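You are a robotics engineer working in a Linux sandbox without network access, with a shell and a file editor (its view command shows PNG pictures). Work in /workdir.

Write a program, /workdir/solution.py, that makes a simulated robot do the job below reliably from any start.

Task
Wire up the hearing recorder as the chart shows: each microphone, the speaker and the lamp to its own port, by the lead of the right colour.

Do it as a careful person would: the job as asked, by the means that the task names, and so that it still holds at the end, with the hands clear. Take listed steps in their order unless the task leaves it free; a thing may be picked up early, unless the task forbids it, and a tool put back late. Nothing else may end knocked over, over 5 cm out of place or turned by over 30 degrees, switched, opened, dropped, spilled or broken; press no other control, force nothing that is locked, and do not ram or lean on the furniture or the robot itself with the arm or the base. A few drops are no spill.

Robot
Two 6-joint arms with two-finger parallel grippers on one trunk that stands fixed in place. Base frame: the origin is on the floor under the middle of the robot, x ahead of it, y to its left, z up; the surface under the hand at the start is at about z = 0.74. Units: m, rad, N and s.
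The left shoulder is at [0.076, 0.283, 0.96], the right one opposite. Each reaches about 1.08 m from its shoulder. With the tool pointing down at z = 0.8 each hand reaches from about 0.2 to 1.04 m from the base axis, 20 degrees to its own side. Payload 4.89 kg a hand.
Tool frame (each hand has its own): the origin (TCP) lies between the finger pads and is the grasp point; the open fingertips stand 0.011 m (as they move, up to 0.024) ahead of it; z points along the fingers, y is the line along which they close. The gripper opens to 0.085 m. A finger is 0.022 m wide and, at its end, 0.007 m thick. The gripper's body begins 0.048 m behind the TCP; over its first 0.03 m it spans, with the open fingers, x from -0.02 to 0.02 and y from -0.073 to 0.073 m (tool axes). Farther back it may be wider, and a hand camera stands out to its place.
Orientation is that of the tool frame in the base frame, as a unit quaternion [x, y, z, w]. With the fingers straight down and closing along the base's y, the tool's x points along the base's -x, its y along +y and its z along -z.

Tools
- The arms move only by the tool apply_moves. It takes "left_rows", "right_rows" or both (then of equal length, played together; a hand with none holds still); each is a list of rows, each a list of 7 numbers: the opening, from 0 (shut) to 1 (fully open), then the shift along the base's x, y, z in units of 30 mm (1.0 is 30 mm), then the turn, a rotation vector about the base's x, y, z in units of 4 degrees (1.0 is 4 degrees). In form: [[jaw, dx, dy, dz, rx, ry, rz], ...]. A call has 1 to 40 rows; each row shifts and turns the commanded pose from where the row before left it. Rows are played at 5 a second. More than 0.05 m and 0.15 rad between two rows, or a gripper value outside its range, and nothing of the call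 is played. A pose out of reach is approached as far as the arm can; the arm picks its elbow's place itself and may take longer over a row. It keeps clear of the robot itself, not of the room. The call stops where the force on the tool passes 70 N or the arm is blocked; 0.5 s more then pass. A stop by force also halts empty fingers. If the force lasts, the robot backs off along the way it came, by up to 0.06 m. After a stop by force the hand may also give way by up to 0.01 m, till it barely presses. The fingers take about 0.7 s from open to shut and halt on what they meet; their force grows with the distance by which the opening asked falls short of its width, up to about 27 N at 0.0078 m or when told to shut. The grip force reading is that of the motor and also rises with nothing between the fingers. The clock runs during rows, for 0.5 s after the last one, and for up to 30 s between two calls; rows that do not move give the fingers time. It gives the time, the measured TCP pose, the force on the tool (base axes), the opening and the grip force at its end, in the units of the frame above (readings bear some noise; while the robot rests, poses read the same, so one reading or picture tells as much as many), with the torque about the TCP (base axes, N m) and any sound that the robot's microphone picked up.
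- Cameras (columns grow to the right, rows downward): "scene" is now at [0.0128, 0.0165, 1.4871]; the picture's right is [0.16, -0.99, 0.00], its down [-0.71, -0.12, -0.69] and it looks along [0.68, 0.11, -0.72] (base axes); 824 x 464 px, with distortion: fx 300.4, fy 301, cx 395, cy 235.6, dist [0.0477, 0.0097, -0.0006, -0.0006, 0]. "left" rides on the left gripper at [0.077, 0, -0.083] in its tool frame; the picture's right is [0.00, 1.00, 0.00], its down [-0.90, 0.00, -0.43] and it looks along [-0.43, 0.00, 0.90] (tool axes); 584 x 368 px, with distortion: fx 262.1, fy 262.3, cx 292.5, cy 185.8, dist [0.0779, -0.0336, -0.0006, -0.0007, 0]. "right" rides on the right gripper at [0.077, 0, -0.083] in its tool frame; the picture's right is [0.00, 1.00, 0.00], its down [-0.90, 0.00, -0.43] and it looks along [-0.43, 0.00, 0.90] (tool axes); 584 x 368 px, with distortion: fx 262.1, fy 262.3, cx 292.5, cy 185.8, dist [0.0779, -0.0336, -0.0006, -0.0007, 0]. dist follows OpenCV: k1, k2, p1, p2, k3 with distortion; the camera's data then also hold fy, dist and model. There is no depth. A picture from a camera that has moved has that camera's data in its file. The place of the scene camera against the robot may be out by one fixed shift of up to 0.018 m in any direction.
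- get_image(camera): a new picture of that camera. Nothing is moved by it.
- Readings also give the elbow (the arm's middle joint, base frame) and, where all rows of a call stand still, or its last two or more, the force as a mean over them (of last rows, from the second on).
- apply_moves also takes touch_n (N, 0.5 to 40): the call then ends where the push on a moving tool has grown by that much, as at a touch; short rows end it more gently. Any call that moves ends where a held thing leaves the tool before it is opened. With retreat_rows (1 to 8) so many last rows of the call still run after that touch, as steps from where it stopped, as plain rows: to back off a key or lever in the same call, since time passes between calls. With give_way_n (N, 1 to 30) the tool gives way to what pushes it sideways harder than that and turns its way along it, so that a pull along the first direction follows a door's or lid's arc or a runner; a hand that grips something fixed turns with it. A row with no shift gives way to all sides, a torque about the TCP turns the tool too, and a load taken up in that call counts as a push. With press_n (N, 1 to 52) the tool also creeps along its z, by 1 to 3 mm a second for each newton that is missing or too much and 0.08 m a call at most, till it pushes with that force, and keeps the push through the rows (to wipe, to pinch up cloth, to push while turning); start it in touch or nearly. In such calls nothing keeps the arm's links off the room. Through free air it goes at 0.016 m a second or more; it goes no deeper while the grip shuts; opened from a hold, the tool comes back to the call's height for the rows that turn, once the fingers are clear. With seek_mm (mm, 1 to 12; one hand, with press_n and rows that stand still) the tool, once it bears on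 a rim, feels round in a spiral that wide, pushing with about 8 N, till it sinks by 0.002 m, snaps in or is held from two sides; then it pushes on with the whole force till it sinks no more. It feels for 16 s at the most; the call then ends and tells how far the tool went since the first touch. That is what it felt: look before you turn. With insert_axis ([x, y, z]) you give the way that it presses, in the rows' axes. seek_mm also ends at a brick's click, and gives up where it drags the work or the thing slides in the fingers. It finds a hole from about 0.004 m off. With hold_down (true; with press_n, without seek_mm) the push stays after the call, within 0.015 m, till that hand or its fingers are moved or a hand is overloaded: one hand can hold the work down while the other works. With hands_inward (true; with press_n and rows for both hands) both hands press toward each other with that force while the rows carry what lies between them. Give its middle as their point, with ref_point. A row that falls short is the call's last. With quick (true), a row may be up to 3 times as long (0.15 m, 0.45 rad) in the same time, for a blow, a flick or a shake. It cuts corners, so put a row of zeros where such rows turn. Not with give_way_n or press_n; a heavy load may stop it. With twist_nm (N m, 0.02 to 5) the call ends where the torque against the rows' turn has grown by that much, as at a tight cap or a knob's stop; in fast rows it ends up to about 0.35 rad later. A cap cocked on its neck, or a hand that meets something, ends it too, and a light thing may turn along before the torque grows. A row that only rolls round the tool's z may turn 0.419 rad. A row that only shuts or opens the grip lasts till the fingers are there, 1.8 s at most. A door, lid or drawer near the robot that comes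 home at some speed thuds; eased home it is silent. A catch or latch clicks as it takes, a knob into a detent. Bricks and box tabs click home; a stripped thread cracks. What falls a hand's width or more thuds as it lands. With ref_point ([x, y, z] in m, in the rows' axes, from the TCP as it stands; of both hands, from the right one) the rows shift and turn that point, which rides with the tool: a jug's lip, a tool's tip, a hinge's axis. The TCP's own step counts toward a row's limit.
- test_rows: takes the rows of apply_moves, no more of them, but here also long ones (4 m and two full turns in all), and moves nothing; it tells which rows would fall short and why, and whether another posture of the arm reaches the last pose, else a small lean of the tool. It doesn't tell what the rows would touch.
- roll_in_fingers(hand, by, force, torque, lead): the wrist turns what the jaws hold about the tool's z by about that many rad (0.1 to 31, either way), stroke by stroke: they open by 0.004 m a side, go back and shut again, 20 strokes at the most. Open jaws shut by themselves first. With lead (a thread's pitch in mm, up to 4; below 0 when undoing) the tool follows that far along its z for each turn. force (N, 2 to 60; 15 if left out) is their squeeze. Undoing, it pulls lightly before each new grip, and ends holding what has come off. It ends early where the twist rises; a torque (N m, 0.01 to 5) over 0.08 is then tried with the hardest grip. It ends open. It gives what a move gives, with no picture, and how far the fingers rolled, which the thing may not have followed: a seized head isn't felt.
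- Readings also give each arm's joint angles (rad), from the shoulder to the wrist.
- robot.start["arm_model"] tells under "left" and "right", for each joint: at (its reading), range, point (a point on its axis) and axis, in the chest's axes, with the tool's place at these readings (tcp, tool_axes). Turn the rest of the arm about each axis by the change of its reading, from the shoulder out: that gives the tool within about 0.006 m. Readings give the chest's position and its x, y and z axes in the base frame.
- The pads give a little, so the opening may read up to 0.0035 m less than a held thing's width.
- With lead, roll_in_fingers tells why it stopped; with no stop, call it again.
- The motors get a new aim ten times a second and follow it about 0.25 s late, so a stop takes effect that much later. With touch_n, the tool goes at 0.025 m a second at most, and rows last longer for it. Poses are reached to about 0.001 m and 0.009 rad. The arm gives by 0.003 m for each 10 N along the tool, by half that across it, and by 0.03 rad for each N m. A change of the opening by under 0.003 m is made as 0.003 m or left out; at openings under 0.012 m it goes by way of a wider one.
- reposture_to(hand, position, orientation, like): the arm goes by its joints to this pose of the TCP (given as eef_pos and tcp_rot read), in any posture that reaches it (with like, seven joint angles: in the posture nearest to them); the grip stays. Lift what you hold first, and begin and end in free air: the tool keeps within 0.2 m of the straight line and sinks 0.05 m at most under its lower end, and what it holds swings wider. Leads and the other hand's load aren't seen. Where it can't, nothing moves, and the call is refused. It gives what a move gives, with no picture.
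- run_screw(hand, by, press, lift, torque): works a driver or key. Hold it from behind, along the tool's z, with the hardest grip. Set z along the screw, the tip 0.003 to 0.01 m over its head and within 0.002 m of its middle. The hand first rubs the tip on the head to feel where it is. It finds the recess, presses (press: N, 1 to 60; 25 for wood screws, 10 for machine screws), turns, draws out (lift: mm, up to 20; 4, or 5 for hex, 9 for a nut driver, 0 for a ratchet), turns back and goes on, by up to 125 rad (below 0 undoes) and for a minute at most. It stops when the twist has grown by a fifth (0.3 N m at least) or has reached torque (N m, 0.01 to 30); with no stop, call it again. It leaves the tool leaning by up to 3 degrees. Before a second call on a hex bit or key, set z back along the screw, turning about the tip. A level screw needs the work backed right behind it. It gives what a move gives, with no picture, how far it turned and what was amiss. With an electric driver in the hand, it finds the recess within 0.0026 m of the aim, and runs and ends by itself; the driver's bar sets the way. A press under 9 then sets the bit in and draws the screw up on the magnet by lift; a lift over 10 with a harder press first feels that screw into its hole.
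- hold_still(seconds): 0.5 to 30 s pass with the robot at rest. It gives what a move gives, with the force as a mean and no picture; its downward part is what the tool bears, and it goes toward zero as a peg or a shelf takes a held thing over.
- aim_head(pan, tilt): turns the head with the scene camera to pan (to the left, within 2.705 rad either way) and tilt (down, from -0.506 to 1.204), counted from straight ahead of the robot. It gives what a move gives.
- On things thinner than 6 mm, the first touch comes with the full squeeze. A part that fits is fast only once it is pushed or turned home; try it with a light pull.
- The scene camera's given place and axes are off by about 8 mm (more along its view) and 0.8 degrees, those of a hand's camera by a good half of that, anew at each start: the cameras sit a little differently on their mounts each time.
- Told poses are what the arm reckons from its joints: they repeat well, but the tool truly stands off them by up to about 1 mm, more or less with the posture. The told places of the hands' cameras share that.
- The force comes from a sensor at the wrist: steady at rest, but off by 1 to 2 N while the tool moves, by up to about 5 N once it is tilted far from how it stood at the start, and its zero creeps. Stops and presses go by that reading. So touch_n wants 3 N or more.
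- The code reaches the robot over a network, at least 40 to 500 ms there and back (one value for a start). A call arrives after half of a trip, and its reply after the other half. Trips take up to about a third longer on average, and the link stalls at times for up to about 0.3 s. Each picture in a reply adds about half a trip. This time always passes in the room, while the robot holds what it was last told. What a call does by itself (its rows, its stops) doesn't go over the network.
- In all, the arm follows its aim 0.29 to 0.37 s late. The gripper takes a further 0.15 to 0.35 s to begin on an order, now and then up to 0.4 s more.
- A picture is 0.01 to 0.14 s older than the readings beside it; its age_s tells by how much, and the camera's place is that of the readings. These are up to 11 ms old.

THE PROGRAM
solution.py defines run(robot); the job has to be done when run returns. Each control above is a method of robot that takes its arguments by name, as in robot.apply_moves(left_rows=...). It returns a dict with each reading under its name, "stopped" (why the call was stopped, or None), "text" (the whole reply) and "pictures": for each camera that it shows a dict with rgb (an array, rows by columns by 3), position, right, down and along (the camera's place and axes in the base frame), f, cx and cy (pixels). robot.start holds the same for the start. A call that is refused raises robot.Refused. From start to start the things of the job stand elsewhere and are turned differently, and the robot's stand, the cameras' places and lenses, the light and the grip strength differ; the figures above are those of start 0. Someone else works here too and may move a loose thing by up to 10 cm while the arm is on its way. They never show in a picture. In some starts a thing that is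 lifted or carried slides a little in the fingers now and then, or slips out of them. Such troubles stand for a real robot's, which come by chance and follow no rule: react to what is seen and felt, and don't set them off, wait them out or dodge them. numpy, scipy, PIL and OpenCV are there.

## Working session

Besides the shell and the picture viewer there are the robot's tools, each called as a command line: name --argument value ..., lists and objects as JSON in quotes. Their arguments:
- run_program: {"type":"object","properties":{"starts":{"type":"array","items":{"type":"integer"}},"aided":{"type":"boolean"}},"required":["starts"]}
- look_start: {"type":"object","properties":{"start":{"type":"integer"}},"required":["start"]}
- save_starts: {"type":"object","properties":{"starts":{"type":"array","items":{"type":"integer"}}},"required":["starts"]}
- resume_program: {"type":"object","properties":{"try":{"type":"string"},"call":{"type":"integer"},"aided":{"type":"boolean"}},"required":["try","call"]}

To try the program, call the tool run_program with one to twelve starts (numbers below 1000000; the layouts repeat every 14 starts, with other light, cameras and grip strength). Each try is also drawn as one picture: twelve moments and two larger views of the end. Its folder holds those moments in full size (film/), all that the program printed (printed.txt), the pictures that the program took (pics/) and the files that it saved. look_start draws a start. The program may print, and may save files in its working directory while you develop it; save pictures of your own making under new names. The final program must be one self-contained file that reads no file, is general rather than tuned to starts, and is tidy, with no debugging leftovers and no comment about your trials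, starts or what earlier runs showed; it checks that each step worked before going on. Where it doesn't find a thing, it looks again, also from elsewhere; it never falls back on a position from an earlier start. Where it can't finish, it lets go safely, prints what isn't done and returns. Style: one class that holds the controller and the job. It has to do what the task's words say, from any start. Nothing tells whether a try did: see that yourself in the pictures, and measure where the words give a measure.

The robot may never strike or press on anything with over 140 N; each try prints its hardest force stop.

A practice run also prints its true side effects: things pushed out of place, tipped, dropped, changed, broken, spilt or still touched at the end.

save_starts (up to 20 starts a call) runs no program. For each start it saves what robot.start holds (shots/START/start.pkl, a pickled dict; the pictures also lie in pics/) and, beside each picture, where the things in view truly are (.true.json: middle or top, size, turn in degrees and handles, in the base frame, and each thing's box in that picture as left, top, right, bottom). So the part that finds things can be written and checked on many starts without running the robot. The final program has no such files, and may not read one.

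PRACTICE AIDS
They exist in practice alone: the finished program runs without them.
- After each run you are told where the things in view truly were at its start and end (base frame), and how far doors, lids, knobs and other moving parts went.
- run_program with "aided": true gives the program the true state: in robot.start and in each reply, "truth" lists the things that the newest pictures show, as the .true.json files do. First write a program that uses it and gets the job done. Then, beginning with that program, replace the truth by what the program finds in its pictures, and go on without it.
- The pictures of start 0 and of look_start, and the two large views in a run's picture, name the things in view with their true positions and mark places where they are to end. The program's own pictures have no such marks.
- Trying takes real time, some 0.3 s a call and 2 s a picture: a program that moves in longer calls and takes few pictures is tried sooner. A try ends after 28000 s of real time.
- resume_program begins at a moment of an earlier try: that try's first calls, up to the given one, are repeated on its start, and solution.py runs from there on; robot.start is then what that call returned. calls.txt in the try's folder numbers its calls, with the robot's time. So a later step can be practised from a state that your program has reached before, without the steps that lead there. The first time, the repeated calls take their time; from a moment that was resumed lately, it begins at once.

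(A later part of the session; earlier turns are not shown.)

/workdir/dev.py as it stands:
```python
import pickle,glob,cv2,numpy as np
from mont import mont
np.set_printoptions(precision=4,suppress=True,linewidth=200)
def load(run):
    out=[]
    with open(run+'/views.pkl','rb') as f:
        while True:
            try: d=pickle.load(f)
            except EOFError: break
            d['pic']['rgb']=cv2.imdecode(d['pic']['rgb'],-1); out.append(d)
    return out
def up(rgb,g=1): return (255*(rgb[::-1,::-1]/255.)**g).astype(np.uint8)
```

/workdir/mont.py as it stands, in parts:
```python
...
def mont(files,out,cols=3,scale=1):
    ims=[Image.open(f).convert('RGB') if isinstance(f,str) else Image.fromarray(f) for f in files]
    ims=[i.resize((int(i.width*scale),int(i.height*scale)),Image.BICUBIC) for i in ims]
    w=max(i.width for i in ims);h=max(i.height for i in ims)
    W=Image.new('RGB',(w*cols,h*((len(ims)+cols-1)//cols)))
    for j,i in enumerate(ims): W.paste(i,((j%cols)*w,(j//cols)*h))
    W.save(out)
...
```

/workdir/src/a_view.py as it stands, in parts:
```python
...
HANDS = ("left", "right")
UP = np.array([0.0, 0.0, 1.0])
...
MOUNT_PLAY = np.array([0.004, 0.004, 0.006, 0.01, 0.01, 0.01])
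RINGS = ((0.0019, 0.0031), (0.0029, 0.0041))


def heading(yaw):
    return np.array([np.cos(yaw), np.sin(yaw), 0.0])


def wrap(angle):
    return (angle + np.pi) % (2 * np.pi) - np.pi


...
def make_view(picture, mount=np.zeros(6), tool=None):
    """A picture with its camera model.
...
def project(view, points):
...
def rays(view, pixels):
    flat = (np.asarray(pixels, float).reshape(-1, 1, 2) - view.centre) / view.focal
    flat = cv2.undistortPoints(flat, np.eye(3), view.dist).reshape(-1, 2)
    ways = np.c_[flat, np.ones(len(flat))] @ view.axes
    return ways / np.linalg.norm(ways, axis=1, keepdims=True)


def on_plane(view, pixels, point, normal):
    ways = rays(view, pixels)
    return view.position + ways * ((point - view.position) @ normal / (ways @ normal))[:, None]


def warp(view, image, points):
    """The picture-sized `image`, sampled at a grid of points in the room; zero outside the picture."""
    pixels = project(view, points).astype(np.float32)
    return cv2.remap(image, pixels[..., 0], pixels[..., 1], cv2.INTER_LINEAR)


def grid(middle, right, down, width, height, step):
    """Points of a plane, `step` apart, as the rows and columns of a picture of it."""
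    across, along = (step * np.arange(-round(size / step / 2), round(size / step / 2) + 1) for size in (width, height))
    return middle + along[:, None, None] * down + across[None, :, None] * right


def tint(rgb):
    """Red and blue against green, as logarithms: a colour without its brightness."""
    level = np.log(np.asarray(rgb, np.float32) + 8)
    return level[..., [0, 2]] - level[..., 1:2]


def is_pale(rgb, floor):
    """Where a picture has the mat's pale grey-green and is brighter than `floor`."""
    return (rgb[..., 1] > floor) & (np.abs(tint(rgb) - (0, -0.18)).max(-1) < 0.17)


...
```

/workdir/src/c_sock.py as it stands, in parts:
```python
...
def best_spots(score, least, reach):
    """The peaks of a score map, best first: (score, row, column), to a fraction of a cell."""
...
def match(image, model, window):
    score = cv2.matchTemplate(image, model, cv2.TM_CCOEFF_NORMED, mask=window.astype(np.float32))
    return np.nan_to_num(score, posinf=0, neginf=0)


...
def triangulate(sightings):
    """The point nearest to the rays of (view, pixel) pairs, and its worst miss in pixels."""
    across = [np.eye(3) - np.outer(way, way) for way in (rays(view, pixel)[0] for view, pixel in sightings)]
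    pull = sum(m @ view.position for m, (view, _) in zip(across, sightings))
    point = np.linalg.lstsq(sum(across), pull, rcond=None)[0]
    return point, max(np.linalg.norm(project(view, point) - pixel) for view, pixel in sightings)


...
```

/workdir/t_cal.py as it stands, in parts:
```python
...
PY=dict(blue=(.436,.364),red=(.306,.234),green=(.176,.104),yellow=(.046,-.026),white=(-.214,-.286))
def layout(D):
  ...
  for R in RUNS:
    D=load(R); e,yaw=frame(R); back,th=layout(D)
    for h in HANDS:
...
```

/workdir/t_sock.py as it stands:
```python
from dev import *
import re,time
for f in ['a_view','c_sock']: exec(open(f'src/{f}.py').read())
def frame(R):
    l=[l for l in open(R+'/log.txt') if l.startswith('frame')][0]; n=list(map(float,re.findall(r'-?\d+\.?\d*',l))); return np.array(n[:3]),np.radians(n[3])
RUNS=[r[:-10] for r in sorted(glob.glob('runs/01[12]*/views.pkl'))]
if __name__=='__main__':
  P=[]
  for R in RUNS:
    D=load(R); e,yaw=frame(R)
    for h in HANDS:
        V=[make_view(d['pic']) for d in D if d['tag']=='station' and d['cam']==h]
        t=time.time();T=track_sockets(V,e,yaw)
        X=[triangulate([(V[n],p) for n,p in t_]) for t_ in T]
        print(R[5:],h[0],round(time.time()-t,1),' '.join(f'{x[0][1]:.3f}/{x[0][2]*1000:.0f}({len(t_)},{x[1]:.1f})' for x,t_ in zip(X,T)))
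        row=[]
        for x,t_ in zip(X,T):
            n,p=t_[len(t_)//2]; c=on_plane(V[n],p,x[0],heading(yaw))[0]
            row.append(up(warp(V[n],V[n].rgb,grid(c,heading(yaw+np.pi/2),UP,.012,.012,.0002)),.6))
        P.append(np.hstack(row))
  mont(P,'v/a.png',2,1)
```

View /workdir/v/a.png

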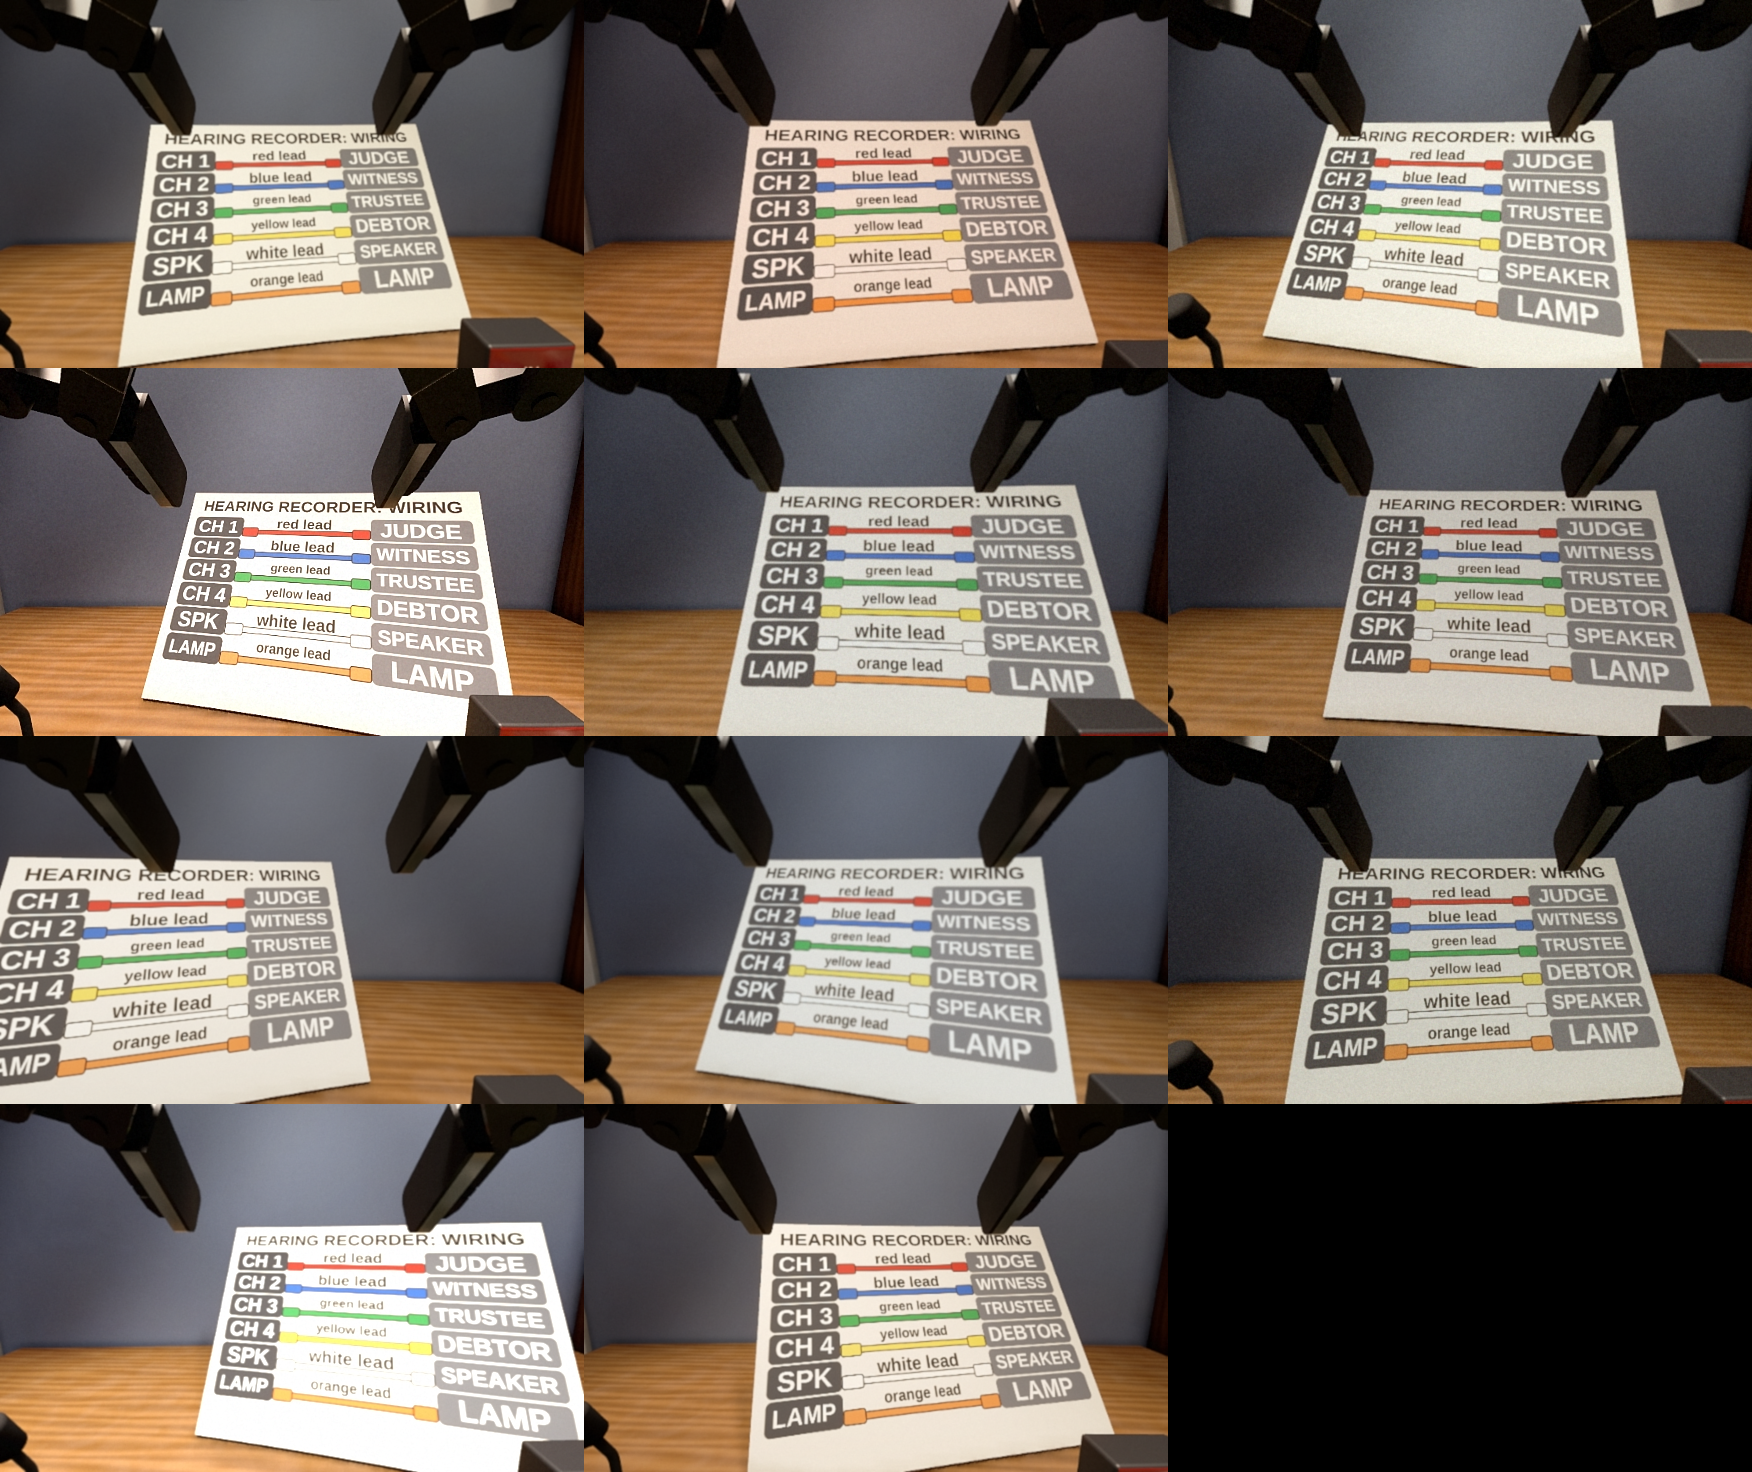

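```bash
cd /workdir && cat > t_v.py <<'E'
from t_sock import *
P=[]
for R in RUNS:
    D=load(R); P+=[up(d['pic']['rgb'])[130:] for d in D if d['tag']=='station' and d['cam']=='right'][1:2]
P+=[up(d['pic']['rgb'])[130:] for d in load('runs/012_start54') if d['tag']=='over' and d['cam']=='right']
mont(P,'v/a.png',3,1)
E
rm -f v/a.png; python t_v.py; cat t_col.py; ls runs/007_start0 | head -80 | tr '\n' ' '
```

```text
exec(open('src/a_view.py').read())
import pickle,json,glob
np.set_printoptions(precision=2,suppress=True,linewidth=200)
rows=[]
for i in sorted(int(f.split('/')[1]) for f in glob.glob('shots/*/')):
    d=pickle.load(open(f'shots/{i}/start.pkl','rb'))
    T=[t for t in json.load(open(f'shots/{i}/pics/000_scene.true.json'))['things'] if t['name']=='green plug']
    a,b=sorted([np.array(t['centre']) for t in T],key=lambda c:c[1]); yaw=np.radians(T[0]['yaw']+90)
    c=(a+b)/2+.0555*heading(yaw)-.065*heading(yaw+np.pi/2);c[2]=.75
    for cam in HANDS:
        v=make_view(d['pictures'][cam]); G=grid(c-.13*heading(yaw),heading(yaw+np.pi/2),heading(yaw),.7,.16,.004)
        m=warp(v,v.rgb,G).reshape(-1,3);ok=m.sum(1)>100;m=np.median(m[ok],0)
        g=v.rgb[...,1].astype(np.float32); hp=np.abs(g-cv2.GaussianBlur(g,(0,0),1.5)); noise=np.median(warp(v,hp,G).ravel()[ok])
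        gr=lambda s:np.percentile(np.hypot(*np.gradient(cv2.GaussianBlur(g,(0,0),s))),99.7)
        rows.append([i,m[1],np.log(m[0]/m[1]),np.log(m[2]/m[1]),noise,gr(.4)/gr(2),v.focal[0]])
R=np.array(rows)
for k,n in enumerate(['bright','r','b','noise','sharp','f'],1):
    o=np.argsort(R[:,k]); print(n,[(int(R[j,0]),round(float(R[j,k]),2)) for j in np.r_[o[:4],o[-4:]]])
calls.txt film film.png log.txt p_1.pkl p_10.pkl p_11.pkl p_13.pkl p_14.pkl p_15.pkl p_17.pkl p_18.pkl p_19.pkl p_2.pkl p_21.pkl p_22.pkl p_23.pkl p_25.pkl p_26.pkl p_27.pkl p_29.pkl p_3.pkl p_30.pkl p_31.pkl p_33.pkl p_34.pkl p_35.pkl p_37.pkl p_38.pkl p_39.pkl p_41.pkl p_42.pkl p_43.pkl p_45.pkl p_46.pkl p_47.pkl p_5.pkl p_6.pkl p_7.pkl p_9.pkl p_o00.pkl p_o01.pkl p_o02.pkl p_o03.pkl p_o04.pkl p_o05.pkl p_o06.pkl p_o07.pkl p_o08.pkl p_o09.pkl p_o10.pkl p_o11.pkl pics printed.txt solution.py 
```

View /workdir/v/a.png

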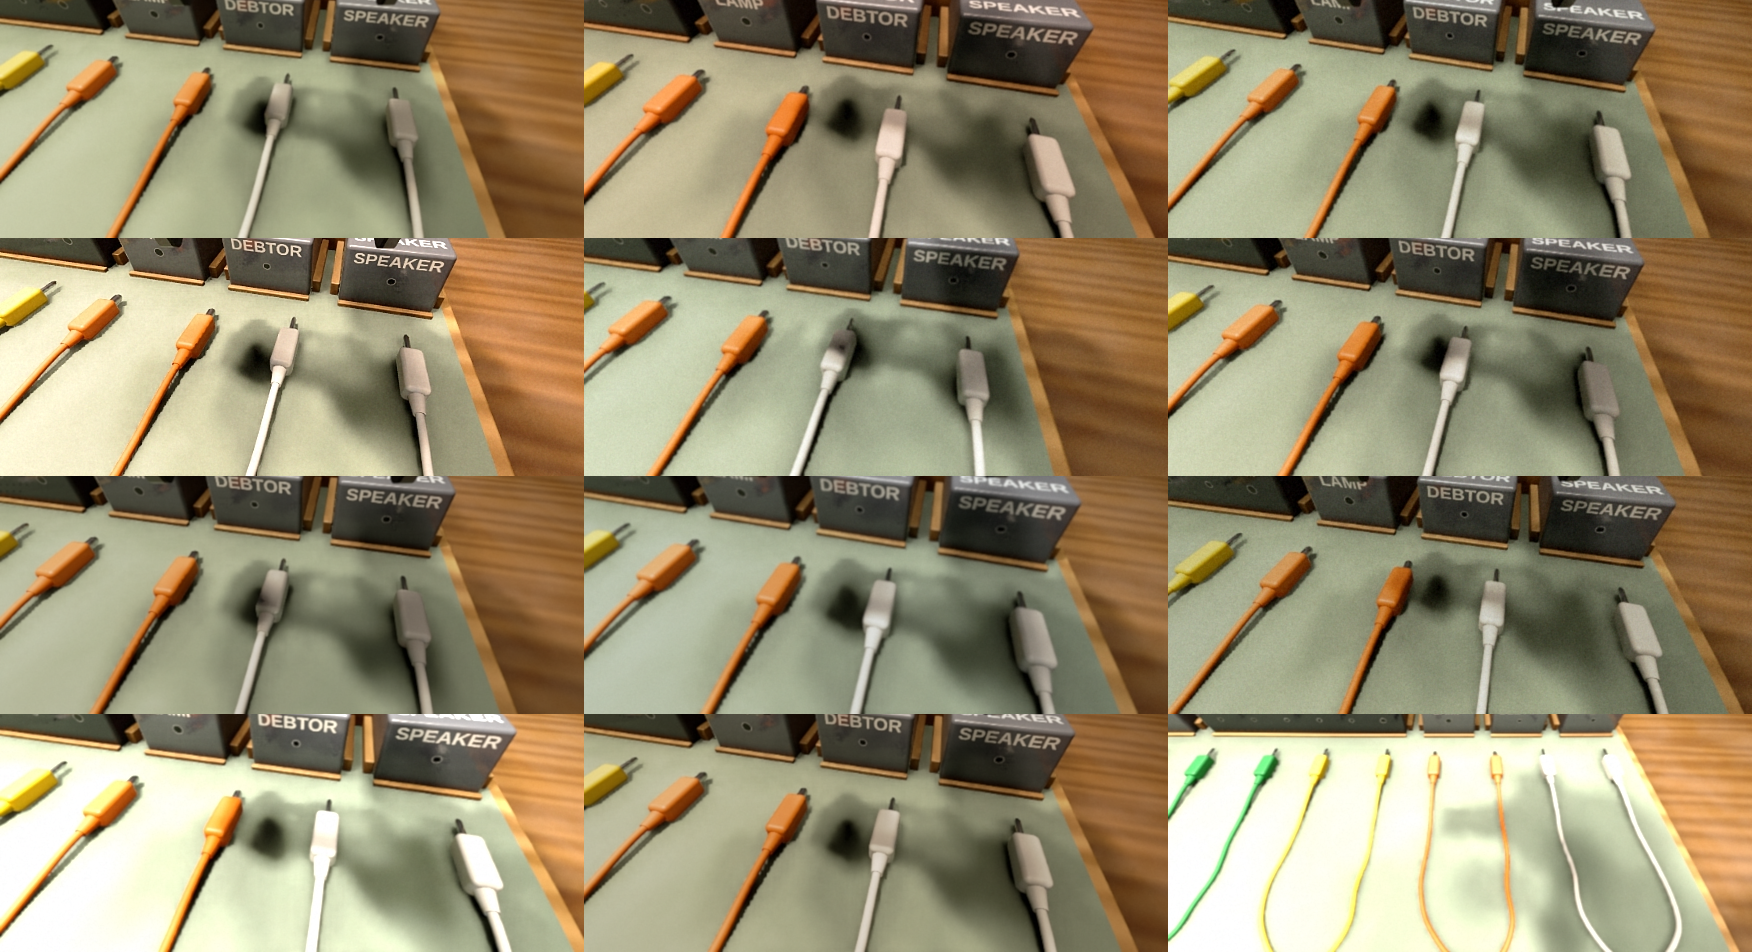

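```bash
cd /workdir && cat > t_v.py <<'E'
from t_sock import *
P=[]
for n in (17,18,19,33,34,35,45,46,47):
    p=pickle.load(open(f'runs/007_start0/p_{n}.pkl','rb')); im=up(p['rgb'],.7)
    P.append(cv2.resize(im[70:270,146:438],None,fx=2,fy=2,interpolation=cv2.INTER_CUBIC))
mont(P,'v/a.png',3,1)
E
rm -f v/a.png; python t_v.py
```

```text
(no output)
```

View /workdir/v/a.png

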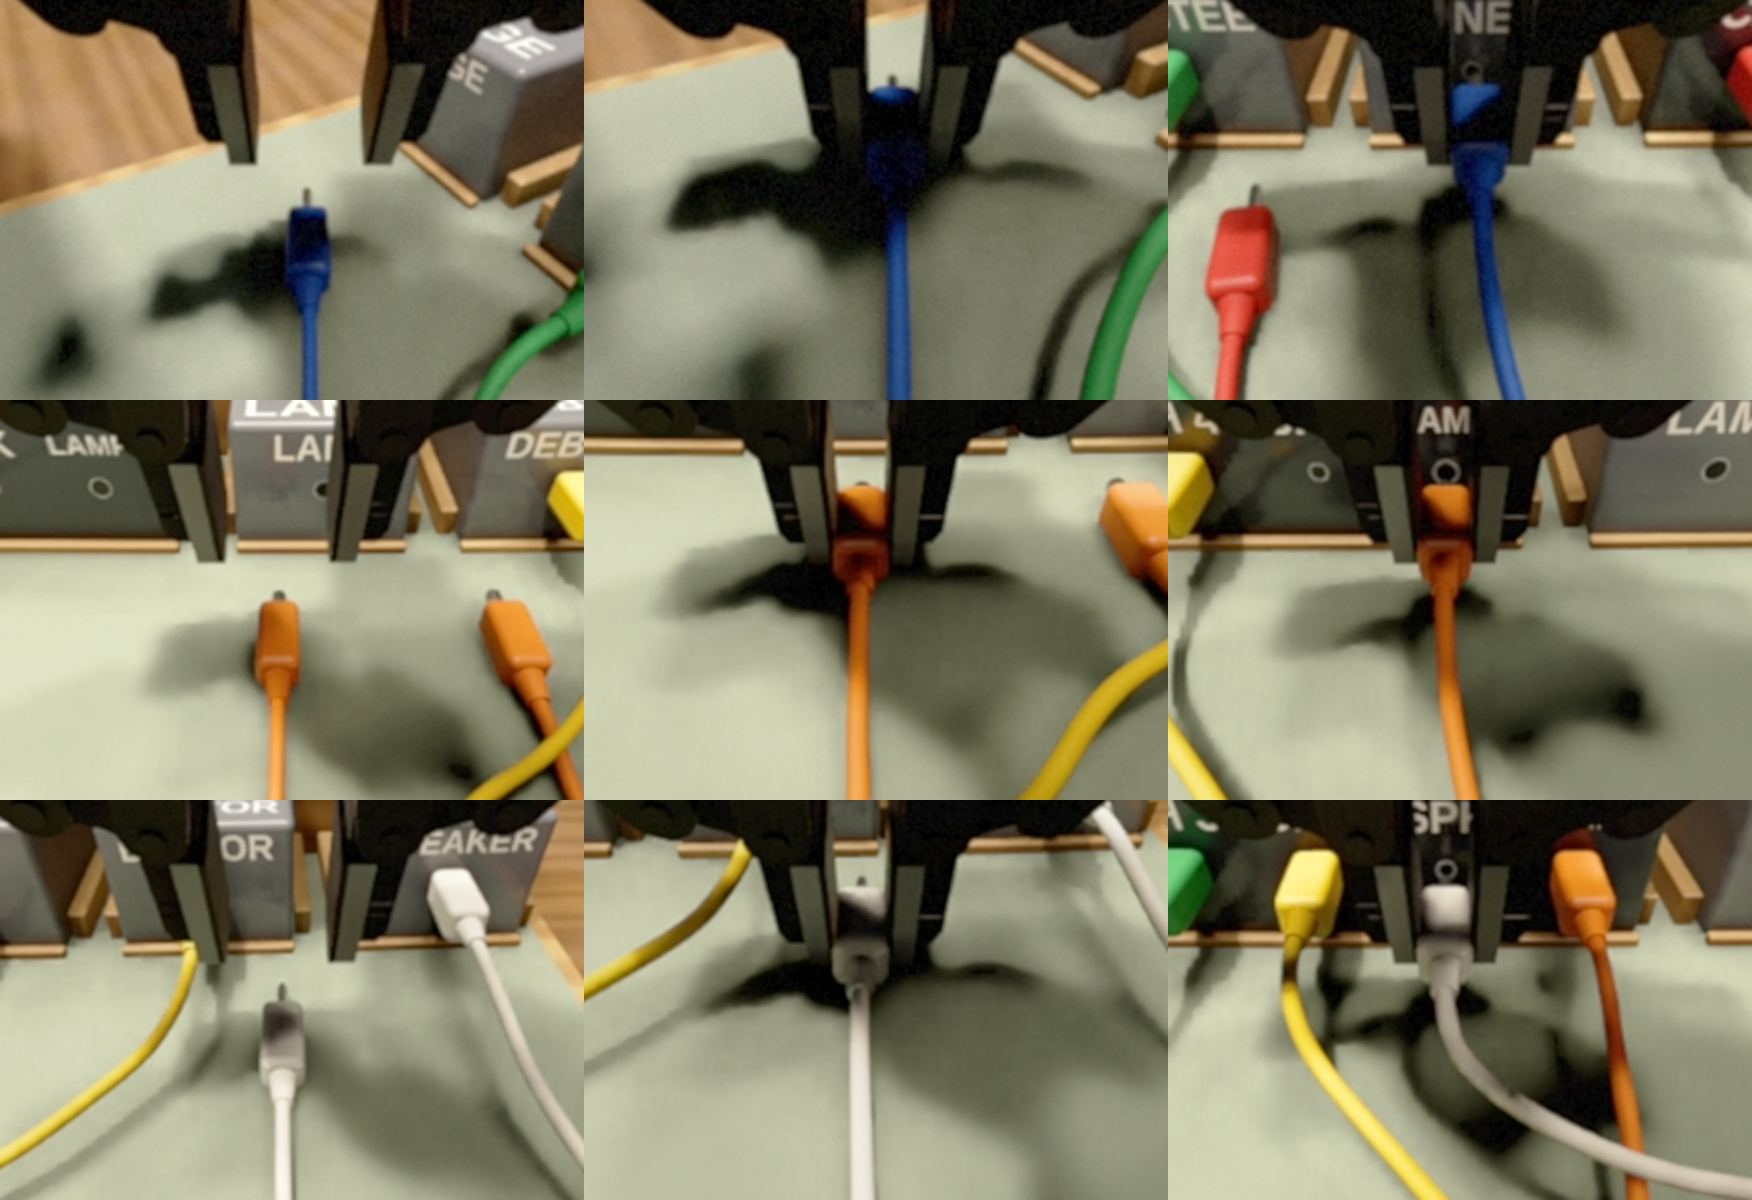

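```bash
cd /workdir && cat > t_hue.py <<'E'
from t_cal import *
CAL=pickle.load(open('cal.pkl','rb'))
PY['orange']=(-.084,-.156)
def forward(D):
    back,th=layout(D); o=back(np.zeros(3)); Rm=np.array([[np.cos(th),-np.sin(th),0],[np.sin(th),np.cos(th),0],[0,0,1]])
    return lambda p:(np.asarray(p)-o)@Rm.T, th
def opp(rgb,mat):
    t=tint(rgb)-mat
    return np.stack([t[...,0]-t[...,1]/2, -t[...,1]*.866],-1)
if __name__=='__main__':
  S={}
  for R in RUNS:
    D=load(R); f,th=forward(D)
    for h in HANDS:
        for d in D:
          if d['tag']=='station' and d['cam']==h:
            v=make_view(d['pic'],CAL[R,h][0],d['tool'])
            m=warp(v,v.rgb,grid(f([.76,.075,.75]),heading(th+np.pi/2),heading(th),.7,.1,.003)).reshape(-1,3)
            m=m[is_pale(m,60)&(m.max(1)<250)]; mat=np.median(tint(m),0)
            S.setdefault('matraw',[]).append((R,np.r_[mat,0]))
            S.setdefault('mat',[]).extend((R,np.r_[opp(x,mat),x.max()]) for x in m[::50])
            for c in PY:
                for y in PY[c]:
                    P=grid(f([.776,y,.7625]),heading(th+np.pi/2),heading(th),.006,.018,.003)
                    q=project(v,P)
                    if (q<10).any() or (q>[574,358]).any() or abs((P[0,0]-v.position)[1])>.12: continue
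                    for x in warp(v,cv2.GaussianBlur(v.rgb,(0,0),1),P).reshape(-1,3): S.setdefault(c,[]).append((R,np.r_[opp(x,mat),x.max()]))
            for x in warp(v,v.rgb,grid(f([.78,.5,.74]),heading(th+np.pi/2),heading(th),.02,.05,.01)).reshape(-1,3):
                if x.max()>0: S.setdefault('wood',[]).append((R,np.r_[opp(x,mat),x.max()]))
  for c in S:
    A=np.array([s[1] for s in S[c]]); q=[1,10,50,90,99]
    hue=np.degrees(np.arctan2(A[:,1],A[:,0])); hue=(hue+60)%360-60
    print(c,len(A),'hue',np.percentile(hue,q).round(),'sat',np.percentile(np.hypot(A[:,0],A[:,1]),q).round(2),'max',np.percentile(A[:,2],q).round(), 'u',np.percentile(A[:,0],q).round(2),'v',np.percentile(A[:,1],q).round(2))
    if c in('yellow','orange','red'): print('    ',[(r[14:],np.percentile(hue[[s[0]==r for s in S[c]]],[2,50,98]).round().astype(int).tolist()) for r in RUNS])
E
python t_hue.py
```

```text
matraw 132 hue [240. 252. 263. 277. 282.] sat [0.16 0.17 0.2  0.22 0.24] max [0. 0. 0. 0. 0.] u [-0.09 -0.05 -0.02  0.02  0.04] v [-0.24 -0.22 -0.19 -0.16 -0.15]
mat 5110 hue [-53.  19. 128. 258. 292.] sat [0.   0.   0.01 0.06 0.14] max [ 66.  98. 169. 207. 239.] u [-0.03 -0.01 -0.    0.03  0.09] v [-0.06 -0.02 -0.    0.04  0.11]
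blue 1155 hue [212. 213. 216. 226. 239.] sat [0.32 0.86 1.08 1.58 1.8 ] max [ 11.  40. 139. 209. 230.] u [-1.48 -1.21 -0.88 -0.62 -0.22] v [-1.22 -1.05 -0.61 -0.51 -0.22]
wood 272 hue [-25.  25.  30.  34.  38.] sat [0.25 0.54 0.7  1.13 1.46] max [  4.  51. 124. 176. 206.] u [0.14 0.48 0.59 0.98 1.21] v [-0.19  0.23  0.34  0.6   0.84]
red 1155 hue [-8. -2.  3.  5.  7.] sat [0.32 0.92 1.36 2.02 2.2 ] max [ 22.  72. 161. 220. 246.] u [0.32 0.92 1.36 2.01 2.2 ] v [-0.21 -0.07  0.07  0.14  0.21]
     [('0', [-11, 3, 6]), ('14', [-4, 3, 5]), ('16', [-7, 4, 7]), ('17', [-3, 2, 6]), ('19', [-8, 2, 6]), ('35', [-9, 1, 6]), ('41', [-11, 2, 6]), ('50', [-4, 3, 5]), ('52', [-3, 4, 6]), ('54', [-2, 3, 6]), ('57', [-5, 4, 6])]
green 2163 hue [126. 137. 143. 146. 155.] sat [0.16 0.5  0.66 1.21 1.45] max [  5.  55. 139. 196. 233.] u [-1.12 -0.91 -0.54 -0.39 -0.12] v [0.06 0.31 0.39 0.8  0.94]
yellow 2163 hue [31. 49. 53. 55. 63.] sat [0.2  0.42 1.65 2.37 2.54] max [ 28. 116. 205. 249. 255.] u [0.1  0.27 0.99 1.41 1.5 ] v [0.18 0.32 1.32 1.91 2.06]
     [('0', [38, 53, 56]), ('14', [51, 53, 55]), ('16', [49, 53, 55]), ('17', [42, 54, 65]), ('19', [39, 53, 55]), ('35', [31, 52, 55]), ('41', [27, 53, 55]), ('50', [36, 53, 55]), ('52', [50, 53, 54]), ('54', [45, 54, 57]), ('57', [46, 53, 55])]
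white 1155 hue [-59. -48. 251. 287. 298.] sat [0.06 0.08 0.09 0.15 0.2 ] max [ 48. 119. 193. 254. 255.] u [-0.11 -0.05  0.03  0.08  0.17] v [-0.16 -0.14 -0.07 -0.05 -0.  ]
orange 1155 hue [ 1. 27. 36. 40. 44.] sat [0.3  0.53 1.46 2.07 2.29] max [ 41. 112. 204. 250. 255.] u [0.22 0.46 1.15 1.65 1.77] v [0.03 0.24 0.85 1.27 1.5 ]
     [('0', [25, 37, 40]), ('14', [-5, 34, 40]), ('16', [1, 30, 42]), ('17', [35, 39, 43]), ('19', [28, 36, 41]), ('35', [31, 36, 42]), ('41', [24, 37, 40]), ('50', [24, 32, 40]), ('52', [6, 35, 41]), ('54', [22, 39, 45]), ('57', [24, 37, 41])]
```

```bash
cd /workdir && cat > src/d_plug.py <<'E'


# Plugs

def mat_colour(view, edge, yaw):
    """The mat's red, green and blue in this picture, as shares of its green."""
    points = grid(edge - 0.11 * heading(yaw), heading(yaw + np.pi / 2), heading(yaw), 0.7, 0.18, 0.003)
    rgb = warp(view, view.rgb, points).reshape(-1, 3)
    rgb = rgb[is_pale(rgb, 60) & (rgb.max(1) < 250)].astype(np.float32)
    return np.median(rgb / rgb[:, 1:2], 0) if len(rgb) > 100 else None


def colour_share(rgb, colour):
    """How far, from 0 to 1, each pixel has a lead's colour; `rgb` is balanced so that the ground is grey."""
    def ramp(value, low, high):
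        return np.clip((value - low) / (high - low), 0, 1)

    hue, _, value = cv2.split(cv2.cvtColor(rgb.astype(np.float32), cv2.COLOR_RGB2HSV))
    vivid = np.ptp(rgb, axis=-1) / (value + 10)
    if colour == "white":
        return (ramp(tint(rgb).min(-1), 0.005, 0.05) * ramp(vivid, 0.35, 0.25) * ramp(value, 20, 40)).astype(np.float32)
    low, high = HUES[colour]
    inside = (high - low) / 2 - np.abs((hue - (low + high) / 2 + 180) % 360 - 180)
    return (ramp(inside, -3, 3) * ramp(vivid, 0.15, 0.45)).astype(np.float32)


def plug_outline(view, middle, yaw, step, half):
    """A plug as the camera would see it, drawn on the level plane through the middle of its body."""
    canvas = np.zeros((2 * half + 1, 2 * half + 1), np.uint8)
    for back, front, radius, flat in PLUG_PARTS:
        section = [(a * y, b * z) for y, z in ((1, flat), (flat, 1)) for a in (-radius, radius) for b in (-radius, radius)]
        corners = middle + np.array([(x, *point) for x in (back, front) for point in section]) @ frame(yaw)
        cells = (on_plane(view.position, corners - view.position, middle, UP) - middle)[:, :2] / step + half
        cv2.fillConvexPoly(canvas, cv2.convexHull(np.round(16 * cells).astype(np.int32)), 255, cv2.LINE_AA, 4)
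    return cv2.erode(canvas, np.ones((3, 3))) / np.float32(510) + canvas / np.float32(510)


def fit_plug(view, share, middle, yaws, step, reach):
    """The plug near `middle` that best explains the colour map `share`, or None."""
    half = round(0.04 / step)
    patch = warp(view, share, grid(middle, heading(0), heading(np.pi / 2), *[2 * (half * step + reach)] * 2, step))
    rim = cv2.getStructuringElement(cv2.MORPH_ELLIPSE, (2 * round(0.004 / step) + 1,) * 2)
    fits = []
    for yaw in yaws:
        model = plug_outline(view, middle, yaw, step, half)
        score = match(patch, model, cv2.dilate(model, rim) > 0.5)
        for value, row, column in best_spots(score, 0.3, 3)[:1]:
            place = middle + step * np.array([column - len(score) // 2, row - len(score) // 2, 0])
            covered = np.sum(patch[round(row):, round(column):][:len(model), :len(model)] * model) / model.sum()
            fits.append(SimpleNamespace(place=place, yaw=wrap(yaw), score=value * min(1, covered / 0.5), view=view))
    return max(fits, key=lambda fit: fit.score, default=None)


def find_plugs(view, share, points):
    """The plugs that lie within the level grid `points` (cells of 1 mm), best first."""
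    plan = warp(view, share, points)
    thick = cv2.GaussianBlur(plan, (0, 0), 4) - cv2.GaussianBlur(plan, (0, 0), 10)
    plugs = []
    for _, row, column in best_spots(thick, 0.17, 21)[:8]:
        plug = fit_plug(view, share, points[round(row), round(column)], np.radians(np.arange(0, 360, 12)), 0.001, 0.009)
        if plug and plug.score > 0.5:
            plug = fit_plug(view, share, plug.place, plug.yaw + np.radians(np.arange(-10, 11, 2)), 0.0005, 0.003)
        if plug and plug.score > 0.5 and all(np.linalg.norm(plug.place - other.place) > 0.012 for other in plugs):
            plugs.append(plug)
    return sorted(plugs, key=lambda plug: -plug.score)
E
python - <<'E'
s=open('/workdir/src/a_view.py').read()
s=s.replace('''def on_plane(view, pixels, point, normal):
    ways = rays(view, pixels)
    return view.position + ways * ((point - view.position) @ normal / (ways @ normal))[:, None]
''','''def on_plane(origin, ways, point, normal):
    return origin + ways * ((point - origin) @ normal / (ways @ normal))[..., None]
''')
s=s.replace('''def wrap(angle):''','''def frame(yaw):
    """Ahead, left and up, as rows."""
    return np.array([heading(yaw), heading(yaw + np.pi / 2), UP])


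def wrap(angle):''')
s=s.replace('''(0.0029, 0.0041))
''','''(0.0029, 0.0041))
HUES = {"red": (-30, 12), "orange": (12, 42), "yellow": (42, 80), "green": (90, 175), "blue": (190, 260)}
PLUG_PARTS = ((-0.0125, 0.0125, 0.0065, 0.7), (-0.0245, -0.0125, 0.0036, 0.4), (-0.030, -0.0245, 0.002, 0.4))
''')
open('/workdir/src/a_view.py','w').write(s)
E
sed -i 's/^def frame(R)/def run_frame(R)/; s/e,yaw=frame(R)/e,yaw=run_frame(R)/; s/\[.a_view.,.c_sock.\]/sorted(x[4:-3] for x in glob.glob("src\/[a-l]*.py"))/' t_sock.py t_cal.py t_cal2.py
cat > t_plug.py <<'E'
from t_hue import *
import sys
tags=sys.argv[1].split(',')
S={};bad=[]
for R in RUNS:
    D=load(R); f,th=forward(D); e,yaw=run_frame(R); t0=time.time()
    for h in HANDS:
        tr={}
        for d in D:
          if d['tag'] in tags and d['cam']==h:
            v=make_view(d['pic'],CAL[R,h][0],d['tool'])
            rgb=cv2.GaussianBlur(v.rgb.astype(np.float32),(0,0),.8)/mat_colour(v,e,yaw)
            mid=f([.72,.075,.7565]); lat=heading(th+np.pi/2); mid=mid+lat*((v.position-mid)@lat)
            G=grid(mid,lat,heading(th),.3 if d['tag']=='station' else .4,.19,.001)
            for c in PY:
                sh=colour_share(rgb,c); P=find_plugs(v,sh,G)
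                T=[f([.776,y,.7565]) for y in PY[c]]
                for k,t in enumerate(T):
                    q=project(v,t)
                    vis=(q>30).all() and (q<[554,338]).all() and abs((t-mid)@lat)<(.13 if d['tag']=='station' else .18)
                    m=[p for p in P if np.linalg.norm(p.place-t)<.008]
                    if m and vis: S.setdefault(c,[]).append(np.r_[(m[0].place-t)[:2]*1000,np.degrees(wrap(m[0].yaw-th)),m[0].score]); tr.setdefault((c,k),[]).append((v,project(v,m[0].place)))
                    elif vis: print('miss',R,h,d['n'],c,k)
                for p in P:
                    if min(np.linalg.norm(p.place-t) for t in T)>.008: bad.append((round(float(p.score),2),R[9:],d['n'],c,p.place.round(3).tolist()))
        Z=np.array([triangulate(t)[0][2] for t in tr.values() if len(t)>1])
        if len(Z): print(R[9:],h[0],'z',np.round(1000*Z,1),'rise',round(1000*(np.median([x[2] for x in CAL[R,h][1]])-np.median(Z)),1),round(time.time()-t0))
for c in S: print(c,len(S[c]),[np.percentile(np.array(S[c])[:,k],[0,10,50,90,100]).round(2).tolist() for k in range(4)])
print(len(bad)); [print(b) for b in sorted(bad,reverse=True)[:25]]
E
python t_plug.py station
```

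```text
miss runs/011_start0 left 11 red 1
miss runs/011_start0 left 12 green 0
miss runs/011_start0 left 12 yellow 0
miss runs/011_start0 left 12 yellow 1
start0 l z [757.6 756.3 756.1 755.  755.3 755. ] rise 19.8 8
miss runs/011_start0 right 16 white 0
miss runs/011_start0 right 16 white 1
miss runs/011_start0 right 17 yellow 1
miss runs/011_start0 right 17 orange 1
miss runs/011_start0 right 18 yellow 1
miss runs/011_start0 right 19 green 1
miss runs/011_start0 right 19 yellow 0
miss runs/011_start0 right 19 yellow 1
miss runs/011_start0 right 19 orange 0
miss runs/011_start0 right 20 green 0
miss runs/011_start0 right 20 yellow 0
start0 r z [758.2 755.  753.3] rise 20.3 14
miss runs/012_start14 left 7 blue 1
miss runs/012_start14 left 9 green 0
miss runs/012_start14 left 11 red 1
miss runs/012_start14 left 12 green 1
miss runs/012_start14 left 12 yellow 0
miss runs/012_start14 left 12 yellow 1
start14 l z [753.1 756.5 755.8 756.6 755.3 754.8] rise 20.3 6
miss runs/012_start14 right 16 white 0
miss runs/012_start14 right 17 orange 0
miss runs/012_start14 right 17 orange 1
miss runs/012_start14 right 18 orange 0
miss runs/012_start14 right 19 yellow 1
miss runs/012_start14 right 20 green 1
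miss runs/012_start14 right 20 yellow 0
start14 r z [760.3 758.7 757.2 751.3] rise 18.0 12
miss runs/012_start16 left 10 green 0
miss runs/012_start16 left 11 green 0
miss runs/012_start16 left 12 green 1
start16 l z [756.4 757.4 757.3 757.5 756.9 757.6] rise 19.0 7
miss runs/012_start16 right 16 white 0
miss runs/012_start16 right 17 yellow 1
miss runs/012_start16 right 17 orange 0
miss runs/012_start16 right 18 orange 0
miss runs/012_start16 right 19 green 1
miss runs/012_start16 right 19 yellow 0
miss runs/012_start16 right 19 yellow 1
miss runs/012_start16 right 20 yellow 0
miss runs/012_start16 right 20 yellow 1
start16 r z [758.2 758.8 755.9] rise 17.5 14
miss runs/012_start17 left 7 blue 0
miss runs/012_start17 left 7 blue 1
miss runs/012_start17 left 9 blue 1
miss runs/012_start17 left 10 green 0
miss runs/012_start17 left 10 green 1
miss runs/012_start17 left 11 green 0
miss runs/012_start17 left 12 green 1
start17 l z [754.2 754.7 754.6] rise 20.3 6
miss runs/012_start17 right 15 white 0
miss runs/012_start17 right 15 white 1
miss runs/012_start17 right 19 yellow 0
miss runs/012_start17 right 20 yellow 0
start17 r z [757.8 754.4 756.  755.2 755.6] rise 20.0 13
miss runs/012_start19 left 9 blue 1
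miss runs/012_start19 left 9 green 0
miss runs/012_start19 left 10 green 0
miss runs/012_start19 left 10 green 1
miss runs/012_start19 left 11 yellow 0
start19 l z [757.4 755.2 755.7 755.8 754.8 754.5] rise 20.0 6
miss runs/012_start19 right 15 white 0
miss runs/012_start19 right 16 white 1
miss runs/012_start19 right 18 yellow 1
miss runs/012_start19 right 18 orange 0
miss runs/012_start19 right 19 yellow 0
miss runs/012_start19 right 19 yellow 1
miss runs/012_start19 right 20 yellow 0
start19 r z [760.1 755.  755.9 758.1] rise 19.5 13
miss runs/012_start35 left 7 blue 1
miss runs/012_start35 left 9 green 0
miss runs/012_start35 left 10 green 0
miss runs/012_start35 left 11 green 0
miss runs/012_start35 left 11 green 1
miss runs/012_start35 left 12 green 1
miss runs/012_start35 left 12 yellow 1
start35 l z [760.3 755.  755.9 755.9 763.2] rise 20.2 6
miss runs/012_start35 right 16 white 0
miss runs/012_start35 right 17 yellow 1
miss runs/012_start35 right 17 orange 0
miss runs/012_start35 right 19 yellow 0
miss runs/012_start35 right 19 yellow 1
miss runs/012_start35 right 19 orange 0
miss runs/012_start35 right 20 green 1
start35 r z [760.2 756.6 755.5 756.7 754.6] rise 19.5 12
miss runs/012_start41 left 7 blue 1
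miss runs/012_start41 left 7 red 0
miss runs/012_start41 left 10 green 1
miss runs/012_start41 left 10 yellow 0
miss runs/012_start41 left 11 green 0
miss runs/012_start41 left 12 yellow 1
start41 l z [753.6 755.7 756.5 755.7 755.2 755.  757.9] rise 20.0 7
miss runs/012_start41 right 15 white 0
miss runs/012_start41 right 16 white 1
miss runs/012_start41 right 17 white 0
miss runs/012_start41 right 19 yellow 0
miss runs/012_start41 right 19 yellow 1
miss runs/012_start41 right 20 green 0
miss runs/012_start41 right 20 yellow 0
start41 r z [754.7 755.2 755.  755.6] rise 20.6 13
miss runs/012_start50 left 7 blue 1
miss runs/012_start50 left 7 red 0
miss runs/012_start50 left 10 green 0
miss runs/012_start50 left 10 green 1
miss runs/012_start50 left 11 green 0
miss runs/012_start50 left 12 green 1
start50 l z [756.8 756.  756.5 757.6 756.5 754.7] rise 19.5 7
miss runs/012_start50 right 16 white 0
miss runs/012_start50 right 16 white 1
miss runs/012_start50 right 17 yellow 1
miss runs/012_start50 right 17 orange 0
miss runs/012_start50 right 19 yellow 0
miss runs/012_start50 right 19 yellow 1
miss runs/012_start50 right 20 green 0
miss runs/012_start50 right 20 yellow 0
start50 r z [759.5 755.3 755.4 755.  756.1] rise 20.4 13
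miss runs/012_start52 left 8 blue 1
miss runs/012_start52 left 9 blue 1
miss runs/012_start52 left 11 green 1
miss runs/012_start52 left 12 green 0
miss runs/012_start52 left 12 yellow 0
miss runs/012_start52 left 12 yellow 1
start52 l z [755.5 756.6 757.  758.  757.2] rise 19.3 7
miss runs/012_start52 right 16 white 0
miss runs/012_start52 right 17 yellow 1
miss runs/012_start52 right 17 white 0
miss runs/012_start52 right 17 orange 1
miss runs/012_start52 right 19 green 1
start52 r z [756.9 755.8 756.2 760.5 759.5] rise 19.3 13
miss runs/012_start54 left 9 green 0
miss runs/012_start54 left 12 green 1
start54 l z [755.9 754.5 755.4 755.5 754.3 752.8 757.5] rise 19.7 6
miss runs/012_start54 right 15 white 0
miss runs/012_start54 right 15 orange 1
miss runs/012_start54 right 16 white 1
miss runs/012_start54 right 16 orange 1
miss runs/012_start54 right 17 white 0
miss runs/012_start54 right 17 orange 0
miss runs/012_start54 right 18 yellow 0
miss runs/012_start54 right 19 yellow 0
miss runs/012_start54 right 19 yellow 1
miss runs/012_start54 right 20 yellow 0
start54 r z [754.  756.8] rise 20.7 16
miss runs/012_start57 left 7 red 0
miss runs/012_start57 left 8 blue 0
miss runs/012_start57 left 9 blue 1
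miss runs/012_start57 left 10 green 0
miss runs/012_start57 left 11 red 1
miss runs/012_start57 left 11 green 0
miss runs/012_start57 left 12 green 1
start57 l z [754.3 755.9 754.9 755.8 755.4 753.6] rise 20.4 7
miss runs/012_start57 right 15 white 1
miss runs/012_start57 right 16 white 0
miss runs/012_start57 right 17 orange 0
miss runs/012_start57 right 18 yellow 1
miss runs/012_start57 right 19 yellow 0
miss runs/012_start57 right 19 yellow 1
miss runs/012_start57 right 19 orange 0
start57 r z [758.2 756.5 755.8 753.2 756.8] rise 19.9 14
blue 43 [[-7.98, -7.2, -3.36, -1.14, 1.73], [-2.04, -0.83, 0.14, 0.84, 2.75], [-180.0, -180.0, -162.0, 179.15, 179.92], [0.54, 0.59, 0.78, 0.87, 0.93]]
red 57 [[-7.86, -5.79, -3.12, -1.06, 2.18], [-2.5, -0.78, 0.36, 1.11, 3.27], [-180.0, -178.33, 13.65, 178.0, 179.65], [0.53, 0.61, 0.77, 0.8, 0.94]]
green 66 [[-7.57, -6.01, -3.03, 0.05, 1.88], [-1.89, -0.92, -0.14, 1.0, 1.67], [-180.0, -178.04, 14.0, 178.0, 179.92], [0.53, 0.55, 0.7, 0.8, 0.87]]
yellow 62 [[-6.96, -4.66, -1.42, 2.24, 5.47], [-4.08, -1.15, 0.22, 1.92, 3.29], [-166.56, -22.28, 1.58, 168.91, 179.92], [0.5, 0.53, 0.63, 0.83, 0.93]]
white 34 [[-7.62, -4.66, -0.93, 0.95, 7.56], [-3.32, -1.87, -0.26, 1.66, 3.62], [-178.49, -126.4, -2.0, 5.4, 177.92], [0.54, 0.59, 0.69, 0.79, 0.92]]
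orange 45 [[-6.62, -5.36, -1.51, 1.53, 2.74], [-2.16, -1.28, 0.06, 1.22, 2.08], [-180.0, -110.34, 0.0, 157.99, 179.44], [0.51, 0.56, 0.65, 0.9, 0.92]]
170
(0.81, 'start57', 18, 'yellow', [0.768, -0.026, 0.756])
(0.77, 'start54', 16, 'orange', [0.775, -0.159, 0.756])
(0.76, 'start14', 18, 'red', [0.77, -0.083, 0.756])
(0.74, 'start35', 12, 'green', [0.768, 0.055, 0.756])
(0.73, 'start50', 20, 'orange', [0.764, 0.046, 0.756])
(0.73, 'start16', 18, 'red', [0.762, -0.033, 0.756])
(0.72, 'start54', 18, 'white', [0.808, -0.137, 0.756])
(0.72, 'start35', 19, 'yellow', [0.763, -0.004, 0.756])
(0.71, 'start41', 19, 'orange', [0.834, -0.178, 0.756])
(0.7, 'start0', 19, 'orange', [0.769, -0.026, 0.756])
(0.69, 'start52', 12, 'yellow', [0.819, -0.078, 0.756])
(0.69, 'start50', 19, 'orange', [0.763, -0.025, 0.756])
(0.69, 'start41', 19, 'orange', [0.841, -0.107, 0.756])
(0.69, 'start19', 19, 'yellow', [0.83, -0.007, 0.756])
(0.69, 'start19', 11, 'orange', [0.835, -0.006, 0.756])
(0.69, 'start16', 20, 'orange', [0.767, 0.097, 0.756])
(0.68, 'start54', 17, 'white', [0.747, -0.064, 0.756])
(0.68, 'start35', 20, 'orange', [0.767, -0.003, 0.756])
(0.68, 'start35', 19, 'orange', [0.768, -0.076, 0.756])
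(0.68, 'start19', 19, 'orange', [0.837, -0.078, 0.756])
(0.67, 'start54', 18, 'white', [0.747, 0.014, 0.756])
(0.67, 'start54', 17, 'white', [0.794, -0.054, 0.756])
(0.67, 'start41', 20, 'orange', [0.834, -0.107, 0.756])
(0.66, 'start54', 17, 'orange', [0.775, -0.086, 0.756])
(0.66, 'start19', 8, 'orange', [0.849, 0.418, 0.756])
```

```bash
cd /workdir && cat > t_v.py <<'E'
from t_hue import *
P=[]
for R,n,c,k in [('runs/011_start0',11,'green',1),('runs/011_start0',11,'red',1),('runs/011_start0',19,'yellow',0),('runs/011_start0',16,'white',0),('runs/012_start14',18,'orange',0),('runs/012_start17',7,'blue',0),('runs/012_start17',15,'white',0),('runs/012_start54',15,'white',0)]:
    D=load(R); f,th=forward(D); e,yaw=run_frame(R); d=D[n-1]; h=d['cam']
    v=make_view(d['pic'],CAL[R,h][0],d['tool'])
    rgb=cv2.GaussianBlur(v.rgb.astype(np.float32),(0,0),.8)/mat_colour(v,e,yaw)
    t=f([.776,PY[c][k],.7565]); G=grid(t,heading(0),heading(np.pi/2),.08,.08,.00025)
    m=plug_outline(v,t,th,.00025,160)
    a=up(warp(v,v.rgb,G),.7)[::-1,::-1].copy(); b=np.repeat((255*warp(v,colour_share(rgb,c),G)).astype(np.uint8)[...,None],3,2)
    cs=cv2.findContours((m>.5).astype(np.uint8),0,1)[0]
    for im in(a,b): cv2.drawContours(im,cs,-1,(255,0,255),1); P.append(im)
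mont(P,'v/a.png',4,1)
E
rm -f v/a.png; python t_v.py
```

```text
(no output)
```

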